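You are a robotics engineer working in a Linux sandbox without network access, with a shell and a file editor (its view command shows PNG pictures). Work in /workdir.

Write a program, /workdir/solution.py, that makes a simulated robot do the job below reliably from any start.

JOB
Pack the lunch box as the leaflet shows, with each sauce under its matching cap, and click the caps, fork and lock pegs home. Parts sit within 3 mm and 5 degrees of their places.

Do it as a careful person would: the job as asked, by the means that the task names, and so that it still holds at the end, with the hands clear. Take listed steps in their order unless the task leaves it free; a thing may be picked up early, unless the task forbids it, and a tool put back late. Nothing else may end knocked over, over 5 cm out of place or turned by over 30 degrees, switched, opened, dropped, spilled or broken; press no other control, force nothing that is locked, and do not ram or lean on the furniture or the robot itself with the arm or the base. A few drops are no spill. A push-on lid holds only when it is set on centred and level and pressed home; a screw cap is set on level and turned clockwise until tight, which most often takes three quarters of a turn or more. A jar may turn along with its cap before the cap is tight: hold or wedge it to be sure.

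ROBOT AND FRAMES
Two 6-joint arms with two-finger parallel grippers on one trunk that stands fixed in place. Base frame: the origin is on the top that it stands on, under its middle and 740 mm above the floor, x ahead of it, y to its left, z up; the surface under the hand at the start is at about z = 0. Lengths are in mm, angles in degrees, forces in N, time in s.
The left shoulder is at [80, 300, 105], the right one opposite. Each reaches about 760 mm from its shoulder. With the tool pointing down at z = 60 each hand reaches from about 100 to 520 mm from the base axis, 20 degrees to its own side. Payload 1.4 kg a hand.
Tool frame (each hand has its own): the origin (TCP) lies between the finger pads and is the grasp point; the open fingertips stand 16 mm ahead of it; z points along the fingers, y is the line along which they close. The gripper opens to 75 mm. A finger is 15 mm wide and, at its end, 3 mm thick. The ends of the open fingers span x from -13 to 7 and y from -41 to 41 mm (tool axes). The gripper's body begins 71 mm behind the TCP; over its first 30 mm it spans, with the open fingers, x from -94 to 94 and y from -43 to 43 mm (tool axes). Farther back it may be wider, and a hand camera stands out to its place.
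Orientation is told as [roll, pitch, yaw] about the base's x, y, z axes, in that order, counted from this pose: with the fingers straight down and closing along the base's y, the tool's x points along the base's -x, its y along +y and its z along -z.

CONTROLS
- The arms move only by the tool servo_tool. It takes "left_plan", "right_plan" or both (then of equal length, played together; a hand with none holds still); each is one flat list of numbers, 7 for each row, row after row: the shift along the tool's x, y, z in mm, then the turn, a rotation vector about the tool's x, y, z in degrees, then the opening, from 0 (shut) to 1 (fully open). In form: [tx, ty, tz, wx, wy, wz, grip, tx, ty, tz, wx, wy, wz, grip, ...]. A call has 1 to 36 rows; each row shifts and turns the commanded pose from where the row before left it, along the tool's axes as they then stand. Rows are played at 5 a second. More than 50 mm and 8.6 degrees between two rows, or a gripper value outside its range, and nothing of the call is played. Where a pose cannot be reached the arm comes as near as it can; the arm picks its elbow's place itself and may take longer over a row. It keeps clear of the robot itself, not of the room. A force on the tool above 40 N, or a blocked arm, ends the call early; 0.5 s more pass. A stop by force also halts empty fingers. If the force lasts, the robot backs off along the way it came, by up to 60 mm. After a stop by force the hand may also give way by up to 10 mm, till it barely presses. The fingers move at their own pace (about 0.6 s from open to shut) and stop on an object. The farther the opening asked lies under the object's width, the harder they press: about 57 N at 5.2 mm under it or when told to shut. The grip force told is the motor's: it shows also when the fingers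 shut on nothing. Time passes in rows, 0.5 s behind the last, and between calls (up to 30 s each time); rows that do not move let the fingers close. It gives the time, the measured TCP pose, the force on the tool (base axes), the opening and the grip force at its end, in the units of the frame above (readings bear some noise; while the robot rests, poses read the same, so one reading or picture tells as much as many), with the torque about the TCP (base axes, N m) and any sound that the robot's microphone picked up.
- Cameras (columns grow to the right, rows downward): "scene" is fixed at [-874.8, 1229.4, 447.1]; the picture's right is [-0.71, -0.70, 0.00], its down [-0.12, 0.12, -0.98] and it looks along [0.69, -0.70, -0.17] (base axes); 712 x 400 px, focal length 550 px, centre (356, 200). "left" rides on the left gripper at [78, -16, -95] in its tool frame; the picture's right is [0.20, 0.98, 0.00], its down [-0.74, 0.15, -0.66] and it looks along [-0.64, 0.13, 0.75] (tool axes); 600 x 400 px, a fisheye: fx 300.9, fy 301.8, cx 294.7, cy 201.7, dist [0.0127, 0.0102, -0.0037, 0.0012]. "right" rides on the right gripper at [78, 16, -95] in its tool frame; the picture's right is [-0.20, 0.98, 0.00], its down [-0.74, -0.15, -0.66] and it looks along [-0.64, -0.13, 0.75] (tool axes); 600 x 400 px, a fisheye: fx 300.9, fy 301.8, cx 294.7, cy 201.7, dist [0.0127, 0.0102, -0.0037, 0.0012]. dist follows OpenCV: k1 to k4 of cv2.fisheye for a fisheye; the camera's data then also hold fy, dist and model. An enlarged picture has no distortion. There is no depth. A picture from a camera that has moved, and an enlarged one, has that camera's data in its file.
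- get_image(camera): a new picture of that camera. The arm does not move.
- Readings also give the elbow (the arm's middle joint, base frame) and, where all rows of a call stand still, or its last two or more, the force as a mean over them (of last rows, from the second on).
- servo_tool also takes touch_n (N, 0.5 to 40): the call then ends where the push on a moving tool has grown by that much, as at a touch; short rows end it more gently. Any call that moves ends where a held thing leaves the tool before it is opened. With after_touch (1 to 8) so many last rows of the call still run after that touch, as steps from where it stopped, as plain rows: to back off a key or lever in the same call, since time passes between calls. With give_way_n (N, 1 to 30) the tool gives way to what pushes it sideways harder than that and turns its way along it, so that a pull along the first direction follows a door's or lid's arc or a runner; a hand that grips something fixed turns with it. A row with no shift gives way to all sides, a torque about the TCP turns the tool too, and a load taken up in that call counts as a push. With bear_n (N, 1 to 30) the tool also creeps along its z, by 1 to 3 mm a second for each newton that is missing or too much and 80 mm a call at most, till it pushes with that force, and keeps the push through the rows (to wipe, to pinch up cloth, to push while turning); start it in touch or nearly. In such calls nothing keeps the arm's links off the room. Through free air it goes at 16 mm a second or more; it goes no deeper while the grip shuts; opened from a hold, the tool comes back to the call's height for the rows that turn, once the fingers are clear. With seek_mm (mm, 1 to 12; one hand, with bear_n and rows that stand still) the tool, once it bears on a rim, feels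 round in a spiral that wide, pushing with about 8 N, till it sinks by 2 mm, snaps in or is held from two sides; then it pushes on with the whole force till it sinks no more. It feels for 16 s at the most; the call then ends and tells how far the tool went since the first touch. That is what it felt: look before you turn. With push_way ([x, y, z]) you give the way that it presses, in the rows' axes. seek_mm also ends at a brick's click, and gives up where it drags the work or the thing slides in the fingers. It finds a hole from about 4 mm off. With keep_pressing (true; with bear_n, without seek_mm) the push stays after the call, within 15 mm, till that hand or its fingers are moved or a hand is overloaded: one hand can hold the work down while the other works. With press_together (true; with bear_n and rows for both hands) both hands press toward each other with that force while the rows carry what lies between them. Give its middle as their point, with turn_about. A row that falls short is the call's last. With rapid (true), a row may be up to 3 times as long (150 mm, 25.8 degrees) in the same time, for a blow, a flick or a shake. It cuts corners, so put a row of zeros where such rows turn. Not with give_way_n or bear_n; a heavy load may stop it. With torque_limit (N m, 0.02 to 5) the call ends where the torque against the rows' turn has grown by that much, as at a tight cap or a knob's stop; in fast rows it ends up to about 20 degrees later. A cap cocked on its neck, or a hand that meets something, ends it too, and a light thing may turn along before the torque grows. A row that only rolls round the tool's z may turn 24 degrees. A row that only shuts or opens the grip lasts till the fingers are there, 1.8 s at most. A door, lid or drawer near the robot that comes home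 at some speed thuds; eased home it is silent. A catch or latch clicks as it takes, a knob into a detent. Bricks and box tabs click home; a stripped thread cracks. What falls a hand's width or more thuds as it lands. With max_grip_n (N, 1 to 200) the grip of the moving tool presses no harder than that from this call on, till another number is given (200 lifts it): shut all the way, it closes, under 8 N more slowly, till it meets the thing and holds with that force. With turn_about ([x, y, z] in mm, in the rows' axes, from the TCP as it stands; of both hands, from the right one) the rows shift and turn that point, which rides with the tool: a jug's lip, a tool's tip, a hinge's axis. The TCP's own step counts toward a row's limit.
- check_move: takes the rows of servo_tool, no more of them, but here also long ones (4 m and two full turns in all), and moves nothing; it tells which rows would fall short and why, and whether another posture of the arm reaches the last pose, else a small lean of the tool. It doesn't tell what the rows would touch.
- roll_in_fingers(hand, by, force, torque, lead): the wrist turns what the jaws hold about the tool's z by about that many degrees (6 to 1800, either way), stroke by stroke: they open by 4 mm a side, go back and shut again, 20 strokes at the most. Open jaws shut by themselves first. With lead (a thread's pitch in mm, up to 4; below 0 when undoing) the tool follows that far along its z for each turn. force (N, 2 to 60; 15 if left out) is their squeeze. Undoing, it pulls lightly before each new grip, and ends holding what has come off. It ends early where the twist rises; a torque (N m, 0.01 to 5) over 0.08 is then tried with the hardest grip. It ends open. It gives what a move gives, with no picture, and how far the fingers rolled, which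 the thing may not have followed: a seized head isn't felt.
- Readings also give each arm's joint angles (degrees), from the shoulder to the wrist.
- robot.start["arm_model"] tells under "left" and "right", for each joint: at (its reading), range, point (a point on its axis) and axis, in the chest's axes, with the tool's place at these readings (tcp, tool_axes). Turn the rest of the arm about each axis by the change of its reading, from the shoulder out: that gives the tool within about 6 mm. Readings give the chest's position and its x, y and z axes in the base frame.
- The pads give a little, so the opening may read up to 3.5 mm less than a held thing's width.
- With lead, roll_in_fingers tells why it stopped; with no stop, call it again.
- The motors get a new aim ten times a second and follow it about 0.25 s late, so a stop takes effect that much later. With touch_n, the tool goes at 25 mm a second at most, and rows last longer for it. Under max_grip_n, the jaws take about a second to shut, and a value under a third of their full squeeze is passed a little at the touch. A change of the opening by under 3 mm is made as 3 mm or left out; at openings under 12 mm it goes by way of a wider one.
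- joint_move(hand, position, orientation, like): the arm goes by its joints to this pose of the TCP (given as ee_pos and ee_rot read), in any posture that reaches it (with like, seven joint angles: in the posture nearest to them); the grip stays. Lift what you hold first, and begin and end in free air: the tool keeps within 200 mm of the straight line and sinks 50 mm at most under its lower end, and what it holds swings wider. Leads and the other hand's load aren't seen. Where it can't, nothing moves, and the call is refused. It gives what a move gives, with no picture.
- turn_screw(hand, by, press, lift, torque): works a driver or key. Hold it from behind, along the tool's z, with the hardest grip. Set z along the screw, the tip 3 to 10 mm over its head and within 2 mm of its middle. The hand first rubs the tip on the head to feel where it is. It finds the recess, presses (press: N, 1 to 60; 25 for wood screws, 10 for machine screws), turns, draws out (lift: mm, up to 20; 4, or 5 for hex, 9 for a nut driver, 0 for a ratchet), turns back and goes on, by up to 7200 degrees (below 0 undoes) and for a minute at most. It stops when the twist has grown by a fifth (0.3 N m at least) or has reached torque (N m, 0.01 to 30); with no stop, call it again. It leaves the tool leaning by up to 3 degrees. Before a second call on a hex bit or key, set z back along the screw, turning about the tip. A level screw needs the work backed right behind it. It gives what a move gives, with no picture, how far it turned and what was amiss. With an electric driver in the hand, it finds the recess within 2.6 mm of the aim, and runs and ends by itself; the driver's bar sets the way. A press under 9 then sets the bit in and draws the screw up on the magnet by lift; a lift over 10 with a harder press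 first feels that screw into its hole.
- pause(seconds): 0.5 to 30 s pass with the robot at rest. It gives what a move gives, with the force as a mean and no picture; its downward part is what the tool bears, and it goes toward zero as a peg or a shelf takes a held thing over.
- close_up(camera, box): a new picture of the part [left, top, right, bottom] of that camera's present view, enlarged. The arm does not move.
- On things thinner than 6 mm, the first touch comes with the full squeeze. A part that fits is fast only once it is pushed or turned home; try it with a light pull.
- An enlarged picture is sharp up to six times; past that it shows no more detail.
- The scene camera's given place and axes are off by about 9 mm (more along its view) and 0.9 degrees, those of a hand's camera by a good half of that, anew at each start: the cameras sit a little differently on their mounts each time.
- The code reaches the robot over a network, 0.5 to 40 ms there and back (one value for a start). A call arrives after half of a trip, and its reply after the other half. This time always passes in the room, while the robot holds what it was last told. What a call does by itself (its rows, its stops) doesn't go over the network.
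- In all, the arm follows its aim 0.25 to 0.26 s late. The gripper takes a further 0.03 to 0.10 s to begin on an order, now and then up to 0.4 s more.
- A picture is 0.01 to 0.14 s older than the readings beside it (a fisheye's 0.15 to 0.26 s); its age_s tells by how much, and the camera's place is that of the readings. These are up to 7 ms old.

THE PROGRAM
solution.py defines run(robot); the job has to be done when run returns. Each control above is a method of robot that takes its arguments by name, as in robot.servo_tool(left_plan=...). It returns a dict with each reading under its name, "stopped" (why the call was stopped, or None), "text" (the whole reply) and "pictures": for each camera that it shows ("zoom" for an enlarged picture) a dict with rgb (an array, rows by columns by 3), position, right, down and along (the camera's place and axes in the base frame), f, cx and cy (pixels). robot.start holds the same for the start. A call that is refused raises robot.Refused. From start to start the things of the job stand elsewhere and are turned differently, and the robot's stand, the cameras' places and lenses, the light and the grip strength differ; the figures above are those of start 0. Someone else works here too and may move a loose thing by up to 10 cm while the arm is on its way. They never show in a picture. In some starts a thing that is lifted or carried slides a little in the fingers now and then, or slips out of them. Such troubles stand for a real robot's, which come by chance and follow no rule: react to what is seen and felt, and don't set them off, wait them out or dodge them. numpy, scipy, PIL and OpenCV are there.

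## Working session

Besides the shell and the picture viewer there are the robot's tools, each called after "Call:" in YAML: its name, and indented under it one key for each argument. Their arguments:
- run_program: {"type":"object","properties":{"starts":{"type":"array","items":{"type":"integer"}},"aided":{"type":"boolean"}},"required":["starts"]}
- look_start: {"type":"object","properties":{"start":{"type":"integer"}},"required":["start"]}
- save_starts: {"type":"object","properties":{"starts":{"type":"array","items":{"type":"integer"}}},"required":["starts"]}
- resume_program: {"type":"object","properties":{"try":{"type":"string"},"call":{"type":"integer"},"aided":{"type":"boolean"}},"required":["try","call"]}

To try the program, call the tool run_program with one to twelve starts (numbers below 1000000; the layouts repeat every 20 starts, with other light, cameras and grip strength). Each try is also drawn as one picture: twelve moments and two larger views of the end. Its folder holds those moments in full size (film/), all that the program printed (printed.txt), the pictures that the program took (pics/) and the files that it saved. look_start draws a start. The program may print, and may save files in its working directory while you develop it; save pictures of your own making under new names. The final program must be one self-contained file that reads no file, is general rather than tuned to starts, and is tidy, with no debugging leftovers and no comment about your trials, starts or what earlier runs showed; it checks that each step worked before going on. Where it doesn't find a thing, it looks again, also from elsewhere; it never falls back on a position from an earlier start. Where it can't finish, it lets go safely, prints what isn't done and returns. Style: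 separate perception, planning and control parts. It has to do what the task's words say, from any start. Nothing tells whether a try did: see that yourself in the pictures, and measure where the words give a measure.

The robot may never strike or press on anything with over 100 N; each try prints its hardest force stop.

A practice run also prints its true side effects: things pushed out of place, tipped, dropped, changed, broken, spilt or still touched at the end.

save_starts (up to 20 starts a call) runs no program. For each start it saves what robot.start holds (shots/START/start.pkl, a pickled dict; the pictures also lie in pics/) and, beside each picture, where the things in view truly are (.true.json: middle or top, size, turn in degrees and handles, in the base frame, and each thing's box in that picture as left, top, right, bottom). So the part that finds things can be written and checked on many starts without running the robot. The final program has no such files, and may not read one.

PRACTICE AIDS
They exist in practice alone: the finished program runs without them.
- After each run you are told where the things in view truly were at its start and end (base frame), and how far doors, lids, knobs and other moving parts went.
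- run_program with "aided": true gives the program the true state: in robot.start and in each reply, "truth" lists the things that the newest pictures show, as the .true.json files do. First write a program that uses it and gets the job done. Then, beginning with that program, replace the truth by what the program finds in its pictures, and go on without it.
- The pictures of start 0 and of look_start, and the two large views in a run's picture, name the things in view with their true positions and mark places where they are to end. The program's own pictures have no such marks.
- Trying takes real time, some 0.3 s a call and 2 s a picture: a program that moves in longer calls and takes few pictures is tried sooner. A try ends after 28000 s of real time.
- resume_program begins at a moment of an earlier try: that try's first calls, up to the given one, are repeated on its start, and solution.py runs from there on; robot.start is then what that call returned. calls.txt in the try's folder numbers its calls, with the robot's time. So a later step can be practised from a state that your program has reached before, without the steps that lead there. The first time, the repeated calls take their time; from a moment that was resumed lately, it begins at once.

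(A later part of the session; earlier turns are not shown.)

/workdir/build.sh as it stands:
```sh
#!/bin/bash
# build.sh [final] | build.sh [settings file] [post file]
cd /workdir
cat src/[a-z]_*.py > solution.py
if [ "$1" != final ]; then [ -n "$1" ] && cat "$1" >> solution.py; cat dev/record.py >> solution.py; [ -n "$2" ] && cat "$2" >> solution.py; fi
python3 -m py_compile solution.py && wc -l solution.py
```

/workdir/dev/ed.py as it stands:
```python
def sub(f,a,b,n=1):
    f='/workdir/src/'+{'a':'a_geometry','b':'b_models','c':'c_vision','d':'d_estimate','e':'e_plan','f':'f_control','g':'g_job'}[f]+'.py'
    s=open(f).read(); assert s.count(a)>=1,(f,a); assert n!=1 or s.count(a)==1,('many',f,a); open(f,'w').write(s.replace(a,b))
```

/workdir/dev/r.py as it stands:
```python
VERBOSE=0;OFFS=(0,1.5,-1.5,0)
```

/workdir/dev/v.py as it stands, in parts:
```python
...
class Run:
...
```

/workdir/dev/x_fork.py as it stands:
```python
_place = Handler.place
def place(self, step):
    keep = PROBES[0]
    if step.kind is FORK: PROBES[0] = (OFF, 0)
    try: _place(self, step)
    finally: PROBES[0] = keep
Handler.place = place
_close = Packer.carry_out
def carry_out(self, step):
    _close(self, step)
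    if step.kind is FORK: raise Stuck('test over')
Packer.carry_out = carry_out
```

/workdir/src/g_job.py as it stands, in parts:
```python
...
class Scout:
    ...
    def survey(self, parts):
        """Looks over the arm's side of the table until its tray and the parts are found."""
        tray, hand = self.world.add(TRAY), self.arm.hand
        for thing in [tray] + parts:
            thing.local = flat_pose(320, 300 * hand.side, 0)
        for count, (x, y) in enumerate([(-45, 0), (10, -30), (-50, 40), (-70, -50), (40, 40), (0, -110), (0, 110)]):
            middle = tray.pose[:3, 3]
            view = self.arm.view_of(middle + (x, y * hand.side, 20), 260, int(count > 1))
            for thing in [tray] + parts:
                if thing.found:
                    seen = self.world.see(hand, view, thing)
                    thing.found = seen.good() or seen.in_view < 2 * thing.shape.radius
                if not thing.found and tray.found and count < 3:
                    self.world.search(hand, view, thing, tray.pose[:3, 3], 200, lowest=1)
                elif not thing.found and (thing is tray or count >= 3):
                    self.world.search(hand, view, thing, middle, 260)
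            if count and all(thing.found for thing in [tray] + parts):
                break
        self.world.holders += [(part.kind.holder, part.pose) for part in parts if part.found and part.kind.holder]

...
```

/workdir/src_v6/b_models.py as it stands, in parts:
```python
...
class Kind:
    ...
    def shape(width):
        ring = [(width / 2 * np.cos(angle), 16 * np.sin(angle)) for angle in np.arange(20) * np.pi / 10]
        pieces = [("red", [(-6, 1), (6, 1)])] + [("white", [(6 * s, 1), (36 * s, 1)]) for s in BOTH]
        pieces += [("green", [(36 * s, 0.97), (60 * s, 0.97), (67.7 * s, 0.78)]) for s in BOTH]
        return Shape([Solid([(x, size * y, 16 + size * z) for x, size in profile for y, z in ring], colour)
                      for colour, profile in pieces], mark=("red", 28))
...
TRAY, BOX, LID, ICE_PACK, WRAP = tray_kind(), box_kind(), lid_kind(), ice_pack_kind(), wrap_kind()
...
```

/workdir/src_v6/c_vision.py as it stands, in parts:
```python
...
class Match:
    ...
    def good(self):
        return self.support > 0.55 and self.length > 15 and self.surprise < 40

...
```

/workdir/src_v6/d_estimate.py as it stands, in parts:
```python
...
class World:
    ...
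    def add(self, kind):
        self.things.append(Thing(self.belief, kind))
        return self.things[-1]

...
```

```bash
cd /workdir; python3 dev/v.py 052_start40 | head -24; cat src/d_estimate.py | sed -n 150,349p
```

```text
True
3 004_left.png 
5 006_left.png 
7 008_left.png 
10 012_right.png 
12 014_right.png 
14 016_right.png 
16 019_left.png lunch box:0.92 lunch box:0.16 lunch box:0.33 lunch box:0.14 lunch box:0.38
18 022_left.png lunch box:0.91 lunch box:0.90
21 026_left.png lunch box:0.99 lunch box:0.99
25 032_right.png lunch box:0.92 lunch box:0.91
27 035_right.png lunch box:0.94 lunch box:0.94
30 039_right.png lunch box:0.79 lunch box:0.79
33 044_right.png tray:0.91 tray:0.53 tray:0.87 tray:0.56 tray:0.91 lid:0.97 lid:0.77 lid:0.77 lid:0.11 lid:0.18 fork:0.85 fork:0.85 fork:0.33 fork:0.41 fork:0.28 red cap:1.00 yellow cap:1
35 047_right.png tray:0.97 lid:0.99 fork:0.00 red cap:0.94 yellow cap:0.96 white cap:1.00
38 051_left.png tray:0.79 tray:0.74 tray:0.36 tray:0.25 tray:0.30 long divider:0.74 long divider:0.46 long divider:0.46 long divider:0.41 long divider:0.74 ice pack:0.93 ice pack:0.95 ic
40 054_left.png tray:0.82 long divider:0.78 long divider:0.52 long divider:0.78 long divider:0.49 long divider:0.49 ice pack:0.96 wrap:0.88 short divider:0.64 short divider:0.31 short di
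42 057_left.png tray:0.82 long divider:0.87 ice pack:0.88 wrap:0.79 short divider:0.32 short divider:0.41 short divider:0.35 short divider:0.37 short divider:0.29 ketchup pot:0.86 mustar
44 060_left.png tray:0.98 long divider:0.89 ice pack:0.94 wrap:0.87 short divider:0.50 short divider:0.00 short divider:0.00 short divider:0.00 short divider:0.30 ketchup pot:0.85 mustar
46 063_left.png tray:0.97 long divider:0.92 ice pack:0.86 wrap:0.79 short divider:0.36 short divider:0.43 short divider:0.24 short divider:0.40 short divider:0.34 ketchup pot:0.86 mustar
48 066_left.png tray:0.87 long divider:0.87 ice pack:0.86 wrap:0.86 short divider:0.82 short divider:0.35 short divider:0.32 short divider:0.38 short divider:0.83 ketchup pot:0.00 mustar
50 069_left.png tray:0.88 long divider:0.86 ice pack:0.98 wrap:0.86 short divider:0.00 ketchup pot:0.00 mustard pot:0.00 mayo pot:0.89 shaker:0.29 shaker:0.40 shaker:0.42 shaker:0.50 sha
53 073_right.png lunch box:0.91 lunch box:0.92
55 075_right.png lunch box:0.92 lunch box:0.92
        flanges = inverse(self.root) @ tools @ inverse(self.flange.local @ self.tool.local)
        return joints_for(self.side, flanges) - self.joints.offsets

    def tool_at(self, angles):
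        return self.root @ chain(self.side, angles + self.joints.offsets)[0] @ self.flange.local @ self.tool.local


class Thing(Node):
    """A thing of the job. It counts as found for as long as pictures bear out its pose."""

    def __init__(self, belief, kind):
        super().__init__(belief, None, np.eye(4), np.zeros(6))
        self.kind, self.name, self.vagueness = kind, kind.name, kind.vagueness
        self.found = self.handled = False

    @property
    def held(self):
        return self.parent is not None and not isinstance(self.parent, Thing)

    @property
    def shape(self):
        return self.held and self.kind.in_hand or self.kind.shape_at(self.pose)

    @property
    def middle(self):
        return carry(self.pose, (0, 0, self.kind.shape.height / 2))

    def lose(self):
        self.attach(None)
        self.found = False

    def reframe(self, vector):
        """Turns the axes of a thing about its middle. It looks the same that way, and carries nothing."""
        half, change = self.kind.shape.height / 2, np.eye(len(self.belief.spread))
        other = pose((0, 0, half), turn(vector)) @ pose((0, 0, -half))
        change[self.slot, self.slot] = adjoint(inverse(other))
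        self.belief.spread = change @ self.belief.spread @ change.T
        self.local = self.local @ other


class World:
    """The hands and the things, kept up to date from pictures."""

    def __init__(self, start):
        self.belief = Belief()
        self.hands = {name: Hand(self.belief, name, start) for name in SIDES}
        self.things, self.holders = [], []

    def add(self, kind):
        self.things.append(Thing(self.belief, kind))
        return self.things[-1]

    def others(self, *left_out):
        return [thing for thing in self.things if thing.found and thing not in left_out]

    def obstacles(self, *left_out):
        """What takes up room, as (shape, pose)."""
        return [(thing.shape, thing.pose) for thing in self.others(*left_out) if not thing.held] + self.holders

    def occupied(self, places, left_out):
        """Whether each place lies well inside one of the other things."""
        depths = [solid.distance(carry(inverse(thing.pose), places))
                  for thing in self.others(left_out) for solid in thing.shape.bulk]
        return np.min(depths + [np.zeros(len(places))], axis=0) < -4

    def floor(self, places):
        """The height of what lies under each place: a tray, the box's floor or the table."""
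        height = np.zeros(len(places))
        for vessel in self.others():
            if vessel.kind in (TRAY, BOX):
                inside = vessel.shape.looks[0].distance(carry(inverse(vessel.pose), level(places[:, :2], 7))) < 0
                height[inside] = 4
        return height

    def hand_shapes(self, camera):
        return [(hand.shape, inverse(camera.pose) @ hand.tool.pose) for hand in self.hands.values()]

    def thing_shapes(self, camera, left_out):
        return [(thing.shape, inverse(camera.pose) @ thing.pose) for thing in self.others(left_out)]

    def shot(self, hand, view, thing):
        return Shot(view, hand.camera.pose, self.hand_shapes(hand.camera), self.thing_shapes(hand.camera, thing))

    def sight(self, hand, view, thing):
        others = self.hand_shapes(hand.camera) + self.thing_shapes(hand.camera, thing)
        prior = self.belief.between(hand.camera, thing)[1]
        return match(view, thing.shape, inverse(hand.camera.pose) @ thing.pose, prior, others, shade=thing.found)

    def see_fingers(self, hand, view):
        """Learns how the camera sits on the hand from the outline of the fingers."""
        prior = self.belief.between(hand.camera, hand.tool)[1]
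        found = match(view, hand.shape, inverse(hand.camera.local), prior)
        if found.support > 0.5:
            self.belief.learn(hand.camera, hand.tool, found)

    def see(self, hand, view, thing, shaken=None, repeated=False):
        """Updates a thing that is about where it is expected, or, if that fits better, off by the doubt shaken.

        A repeated view of the same kind tells nothing new unless the thing has moved.
        """
        before = self.belief.spread.copy()
        found = self.sight(hand, view, thing)
        if shaken is not None:
            thing.loosen(*shaken)
            again = self.sight(hand, view, thing)
            if again.beats(found):
                found, repeated = again, False
            else:
                self.belief.spread = before
        if found.good() and not repeated:
            self.belief.learn(hand.camera, thing, found)
        return found

    def search(self, hand, view, thing, middle, radius, lowest=0):
        """Looks for an upright thing within radius of middle: on the table, or on a tray if lowest is above it."""
        known = thing.parent, thing.local, thing.found, self.belief.spread.copy()
        step = np.clip(thing.shape.radius / 16, 2.5, 10)
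        places = grid(middle, radius, step)
        before, thing.found = thing.pose, False
        places = level(places, self.floor(places))
        free = ~self.occupied(places + (0, 0, thing.kind.shape.height / 2), thing)
        places = places[free & (places[:, 2] >= lowest)] + (0, 0, 0.75 * thing.kind.rest)
        rise, tilt, turns = 0.2 + 0.4 * thing.kind.rest, 12 / thing.shape.radius, bool(thing.kind.period)
        tried = []
        for _, frame in likely_poses(self.shot(hand, view, thing), thing.kind, places, step):
            turned = yaw_of(before) - yaw_of(frame)
            frame = frame @ flat_pose(0, 0, 0, turned - wrap(turned, thing.kind.period) if turns else turned)
            thing.reset(None, frame, (step, step, rise, tilt, tilt, 6 * turns))
            found = self.sight(hand, view, thing)
            whole = found.sure() and found.weakest > 0.55 and found.length > 2 * thing.shape.radius
            if whole and not self.occupied(thing.middle[None] + frame[:3, :3] @ found.change[:3], thing)[0]:
                tried.append((found, frame))
        thing.parent, thing.local, thing.found, self.belief.spread = known
        if tried:
            found, frame = max(tried, key=lambda entry: entry[0].support + entry[0].weakest - 0.008 * entry[0].surprise)
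            thing.reset(None, frame, (200, 200, rise, tilt, tilt, 60 * turns))
            self.belief.learn(hand.camera, thing, found)
            thing.found = True
        return bool(tried)

    def locate(self, thing, shots, middle, radius, ruled_out=()):
        """The best fit to these pictures of a thing that may lie anyhow, on anything, or None."""
        kind, step = thing.kind, np.clip(thing.kind.shape.radius / 9, 3, 6)
        places = grid(middle, radius, step)
        top = np.zeros(len(places))
        for shape, frame in self.obstacles(thing):
            near = outside(shape, frame, places) < kind.shape.radius
            top[near] = np.maximum(top[near], extent(shape.corners, frame)[1])
        places = np.concatenate([level(places[top >= height - 12], height) for height in (2, 18, 36, 54, 72)])
        guessed = [(*guess, shots[first:] + shots[:first])
                   for roll, pitch in kind.lies for first, shot in enumerate(shots[:2])
                   for guess in likely_poses(shot, kind, places, step, turn((0, pitch, 0)) @ turn((roll, 0, 0)), 3)]
        taken = [other.middle for other in [*self.others(thing), *ruled_out] if other.kind is kind]
        fits, favour = [], 4 * kind.shape.radius ** 0.5 * len(shots)  # for lying square, and again for lying low
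        for _, frame, in_turn in sorted(guessed, key=lambda guess: -guess[0])[:8 + 4 * len(shots)]:
            fits.append(Fit(kind, frame, (4, 4, 9, 12, 12, 8), in_turn))
            if np.abs(frame[2, :3]).max() > 0.99:
                fits.append(Fit(kind, frame, (4, 4, 9, 1, 1, 8), in_turn, favour))
        fits = [fit for fit in fits if fit.sightings and not self.occupied(fit.middle[None], thing)[0]
                and all(np.linalg.norm(fit.middle - place) > 15 for place in taken)]
        for fit in sorted(fits, key=lambda fit: -fit.merit)[:3]:
            gap = extent(kind.shape.corners, fit.frame)[0] - self.floor(fit.middle[None])[0]
            if abs(gap) < 10:
                square = np.abs(fit.frame[2, :3]).max() > 0.997
                doubt = (3, 3, 0.4, 1, 1, 3) if square else (3, 3, 1.5, 4, 4, 3)
                fits.append(Fit(kind, lifted(fit.frame, -gap), doubt, fit.shots, favour * (2 if square else 0.5)))
        return max(fits, key=lambda fit: (len(fit.sightings) > 0, fit.merit), default=None)

    def adopt(self, hand, thing, fit):
        """Takes a fit to the hand's last pictures for the thing's pose."""
        kind, before = thing.kind, thing.pose
        thing.reset(hand.camera, inverse(hand.camera.pose) @ fit.frame, np.zeros(6))
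        self.belief.spread[thing.slot, thing.slot] = fit.spread
        thing.attach(None)
        thing.found, on_edge = True, tilt_of(fit.frame) > 60
        if kind.hollow and (fit.frame[:3, 2] @ before[:3, 2] < 0 if on_edge else fit.shows_rim()):
            thing.reframe((180, 0, 0))
        if kind in DIVIDERS and on_edge and fit.relief(4.7, 20.7) > fit.relief(30, 46):
            thing.reframe((180, 0, 0))  # the handle is at the other edge
        if not kind.period:  # a round thing gets a level y axis
            thing.reframe((0, 0, np.degrees(np.arctan2(thing.pose[2, 1], thing.pose[2, 0]))))
        if kind is WRAP:  # it is nearly round, and rolls back onto its flat side once it is turned a little
            roll = np.degrees(np.arctan2(thing.pose[2, 1], thing.pose[2, 2]))
            thing.reframe((np.clip(roll, -20, 20) - roll, 0, 0))

    def read_marks(self, hand, view, box):
        """The colours that mark the three rings, or None. Turns the box's frame so that they lie at -y."""
        camera = inverse(box.pose) @ hand.camera.pose
        hidden = view.covered(self.hand_shapes(hand.camera))
        for way in BOTH:
            spots = level(way * np.array(POT_RINGS), 4.5)
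            pixels = view.pixels(carry(inverse(camera), spots))
            blocked = np.min([solid.entry(camera[:3, 3], spots) for solid in box.shape.bulk], axis=0) < 1
            if (view.shows(pixels) & ~sample(hidden, pixels) & ~blocked).all():
                rgb = sample(view.rgb, pixels)
                colours = min(itertools.permutations(POTS), key=lambda order: sum(map(unlikeness, rgb, order)))
                if all(unlikeness(pixel, colour) < unlikeness(pixel, "teal") for pixel, colour in zip(rgb, colours)):
                    box.reframe((0, 0, 90 - 90 * way))
                    return colours
        return None
```

```bash
cd /workdir; python3 - <<'E'
import sys;sys.path.insert(0,'dev')
from v import *
R=Run('052_start40')
for i in (38,40,42,44,46,48,50):
    print(i,' '.join(f"{n}:{k['support']:.2f}{'*' if k['found'] else ''}" for n,k in R.S.get(i,[]) if n in('shaker','short divider','lock peg')))
E
python3 dev/v.py 052_start40 38 40 42 44 46 48 c=3
```

```text
38 short divider:0.68 short divider:0.68 short divider:0.68 short divider:0.35 short divider:0.51 shaker:0.90 shaker:0.47 shaker:0.47 shaker:0.32 shaker:0.35 lock peg:0.00 lock peg:0.00 lock peg:1.00 lock peg:0.00 lock peg:0.00 lock peg:0.00 lock peg:0.00 lock peg:0.00 lock peg:0.00 lock peg:0.00
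40 short divider:0.64 short divider:0.31 short divider:0.41 short divider:0.39 short divider:0.27 shaker:0.70* lock peg:0.94* lock peg:0.94 lock peg:0.00 lock peg:0.00 lock peg:0.00 lock peg:0.00
42 short divider:0.32 short divider:0.41 short divider:0.35 short divider:0.37 short divider:0.29 shaker:0.00* lock peg:1.00* lock peg:0.88*
44 short divider:0.50 short divider:0.00 short divider:0.00 short divider:0.00 short divider:0.30 shaker:0.72* lock peg:1.00* lock peg:0.92*
46 short divider:0.36 short divider:0.43 short divider:0.24 short divider:0.40 short divider:0.34 shaker:0.00* lock peg:0.89* lock peg:0.00*
48 short divider:0.82 short divider:0.35 short divider:0.32 short divider:0.38 short divider:0.83 shaker:0.54* shaker:0.38 shaker:0.35 shaker:0.31 shaker:0.48 shaker:0.30 lock peg:0.93* lock peg:0.88*
50 short divider:0.00* shaker:0.29 shaker:0.40 shaker:0.42 shaker:0.50 shaker:0.36 lock peg:1.00* lock peg:0.00*
```

View /workdir/pics/m.png

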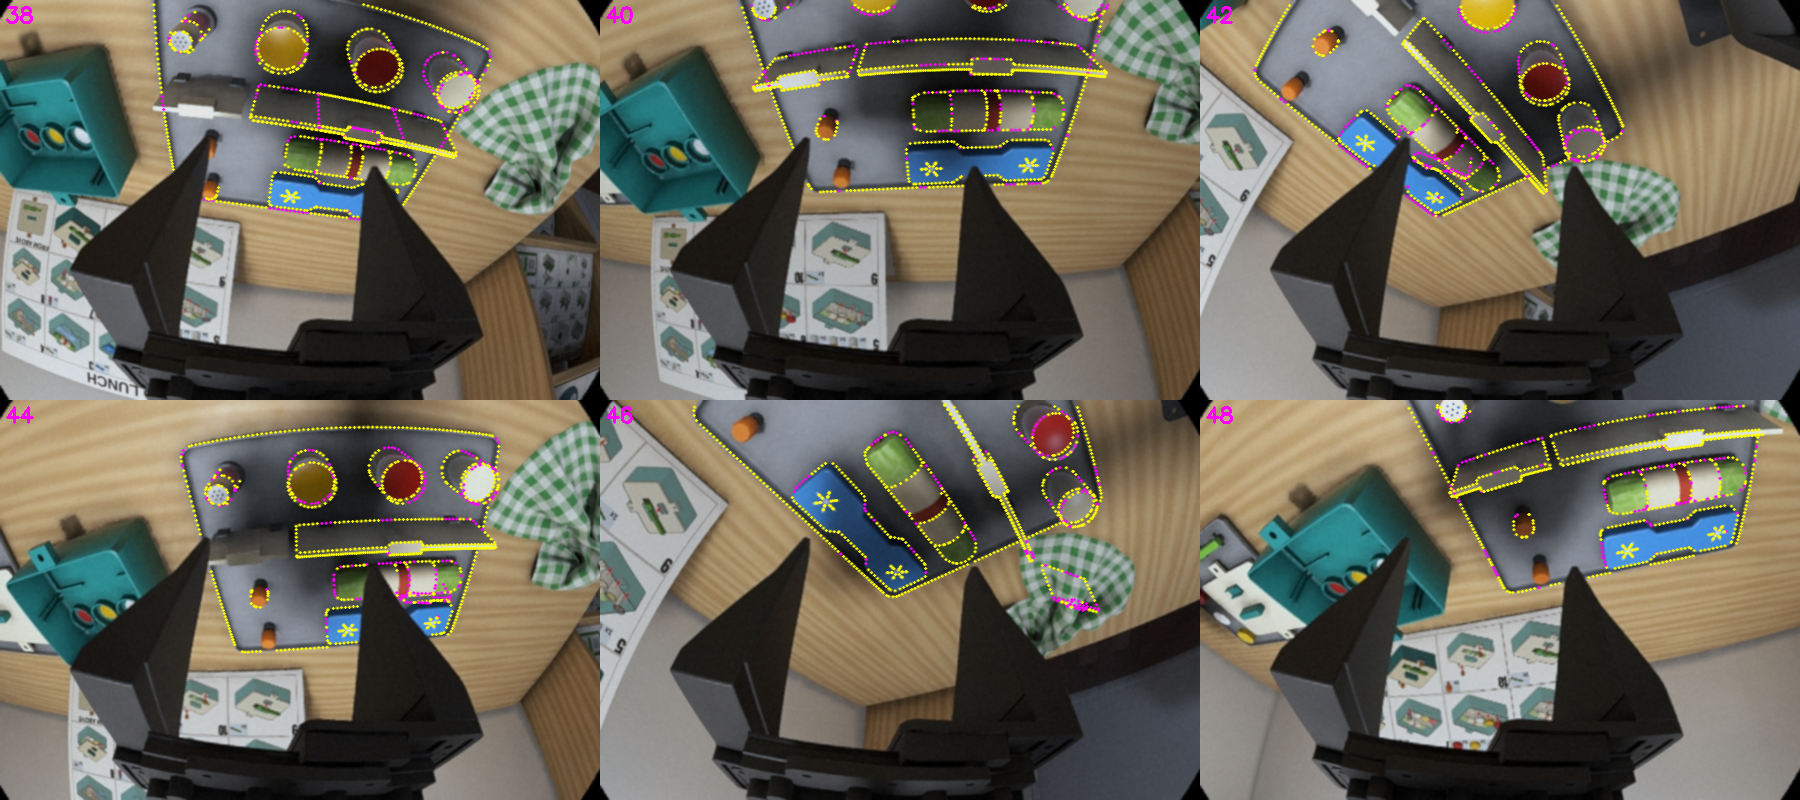

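```bash
cd /workdir; grep -n "def good" -A22 src/c_vision.py; cat dev/ed.py
python3 - <<'E'
import sys;sys.path.insert(0,'dev')
from ed import sub
sub('g','''        tray, hand = self.world.add(TRAY), self.arm.hand
''','''        tray, hand, confirmed = self.world.add(TRAY), self.arm.hand, set()
''')
sub('g','''                    thing.found = seen.good() or seen.in_view < 2 * thing.shape.radius
''','''                    if seen.good():
                        confirmed.add(thing)
                    thing.found = thing in confirmed or seen.in_view < 2 * thing.shape.radius
''')
E
dev/res.sh 051_start29 574 "VERBOSE=1;OFF=3" dev/x_fork.py
```

```text
183:    def good(self):
184-        return self.support > 0.55 and self.length > 15 and self.surprise < 40
185-
186-    def sure(self):
187-        return self.good() and self.support > 0.72 and self.surprise < 20
188-
189-    def evidence(self, prior):
190-        """The log-likelihood of what was seen, had the pose's covariance been prior."""
191-        inv = np.linalg.inv
192-        information, pull = inv(self.spread) - inv(self.prior), inv(self.spread) @ self.change
193-        narrowing = np.linalg.slogdet(np.eye(6) + prior @ information)[1]
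194-        return 0.5 * (pull @ inv(information + inv(prior)) @ pull - narrowing)
195-
196-    def beats(self, other):
197-        """Whether this match, made with more doubt than the other, explains the picture clearly better."""
198-        likelier = self.good() and self.evidence(self.prior) > self.evidence(other.prior) + 2.5
199-        return self.good() and self.support > other.support + (-0.02 if likelier else 0.1)
200-
201-
202-def guesses(rates, offsets, worth, spread, noise, count=120):
203-    """Pose corrections that each agree with a few borders drawn by chance."""
204-    dice = np.random.default_rng(len(rates))
205-    changes, spreads = np.zeros((count, len(spread))), np.tile(spread, (count, 1, 1))
def sub(f,a,b,n=1):
    f='/workdir/src/'+{'a':'a_geometry','b':'b_models','c':'c_vision','d':'d_estimate','e':'e_plan','f':'f_control','g':'g_job'}[f]+'.py'
    s=open(f).read(); assert s.count(a)>=1,(f,a); assert n!=1 or s.count(a)==1,('many',f,a); open(f,'w').write(s.replace(a,b))
runs/051_start29/ck574.pkl
2536 solution.py
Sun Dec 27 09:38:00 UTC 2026
```

Call:
resume_program:
  try: "runs/051_start29"
  call: 574
  aided: true

```text
start 29: the program ran to its end; ended at 1011 s after 58 calls; force stops 0; side effects: none; picture: runs/053_start29/film.png
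truly, at the start (base frame, mm): lunch box middle [360.0, 37.0, 33.0], turned -6.0 degrees; ice pack middle [427.0, 375.0, 12.0], turned -89.0 degrees; rolled lettuce wrap middle [358.0, 373.0, 20.0], turned -89.0 degrees; long divider middle [298.0, 360.0, 30.0], turned -89.0 degrees; short divider middle [301.0, 225.0, 30.0], turned -89.0 degrees; ketchup pot middle [243.0, 354.0, 26.0], turned -89.0 degrees; mustard pot middle [245.0, 284.0, 26.0], turned -89.0 degrees; mayo pot middle [241.0, 423.0, 26.0], turned -89.0 degrees; mini shaker middle [244.0, 213.0, 29.0], turned -89.0 degrees; lunch box lid middle [326.0, -223.0, 20.0], turned -73.0 degrees; red pot cap middle [310.0, -380.0, 10.0], turned -73.0 degrees; yellow pot cap middle [440.0, -340.0, 10.0], turned -73.0 degrees; white pot cap middle [375.0, -360.0, 10.0], turned -73.0 degrees; lunch fork middle [205.0, -251.0, 17.0], turned -73.0 degrees; lock peg middle [431.0, 228.0, 19.0], turned -89.0 degrees; lock peg middle [366.0, 227.0, 19.0], turned -89.0 degrees
truly, at the end (base frame, mm): lunch box middle [204.0, -1.0, 33.0], turned 45.0 degrees; ice pack middle [175.0, 28.0, 12.0], turned 45.0 degrees; rolled lettuce wrap middle [175.0, 28.0, 36.0], turned 45.0 degrees; long divider middle [200.0, 2.0, 30.0], turned 45.0 degrees; short divider middle [266.0, 12.0, 30.0], turned -45.0 degrees; ketchup pot middle [180.0, -75.0, 26.0], turned -164.0 degrees; mustard pot middle [213.0, -42.0, 26.0], turned 116.0 degrees; mayo pot middle [246.0, -9.0, 26.0], turned 48.0 degrees; mini shaker middle [282.0, 26.0, 29.0], turned 151.0 degrees; lunch box lid middle [203.0, -1.0, 76.0], turned 45.0 degrees; lunch fork middle [239.0, -25.0, 81.0], turned 45.0 degrees; lock peg middle [431.0, 228.0, 19.0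], turned -89.0 degrees; lock peg middle [366.0, 227.0, 19.0], turned -89.0 degrees; second lunch tray middle [318.0, -266.0, 7.0], turned -73.0 degrees; first lunch tray middle [337.0, 321.0, 9.0], turned -89.0 degrees; green napkin middle [271.0, 607.0, 17.0], its own corners [[352.0, 669.0, 1.0], [296.0, 568.0, 1.0], [279.0, 461.0, 0.0], [160.0, 689.0, 1.0]], 40% lying open
[12@0] fork@10 right 0.93/261 yaw -73 lean -0 roll -0 w 11.2 F 27.3
  down@21 [0.7 -0.1 0.3 0.1 -0.4 -0.0] F [0.7, 1.1, 2.4] 
  set@26 fork True 0.88/254 [2.4 -2.5 1.8] 
fork@34 right 0.91/192 yaw 44 lean 6 roll -2 w 11.2 F 28.2
  down@39 [0.9 0.3 -0.1 0.1 -0.3 0.0] F [1.1, 0.3, 1.2] 
  set@44 fork True 0.96/235 [1.0 -0.6 1.5] 
  press@52 8 z 102.2 F [0.0, -0.7, 7.3] 
  press@53 14 z 101.4 F [-0.9, -0.4, 15.3] 
  press@54 20 z 99.9 F [0.1, 1.4, 21.2] snap
  set@57 fork True 0.88/223 [1.3 -2.4 3.2] CLICK
STUCK test over
```

```bash
cd /workdir; rm -rf src_v7; cp -r src src_v7; echo VERBOSE=0 > dev/r.py; ./build.sh dev/r.py; awk 'length>120' src/*.py; df -h /workdir | tail -1
```

```text
2522 solution.py
/dev/vda        252G  5.7G   76G   7% /
```

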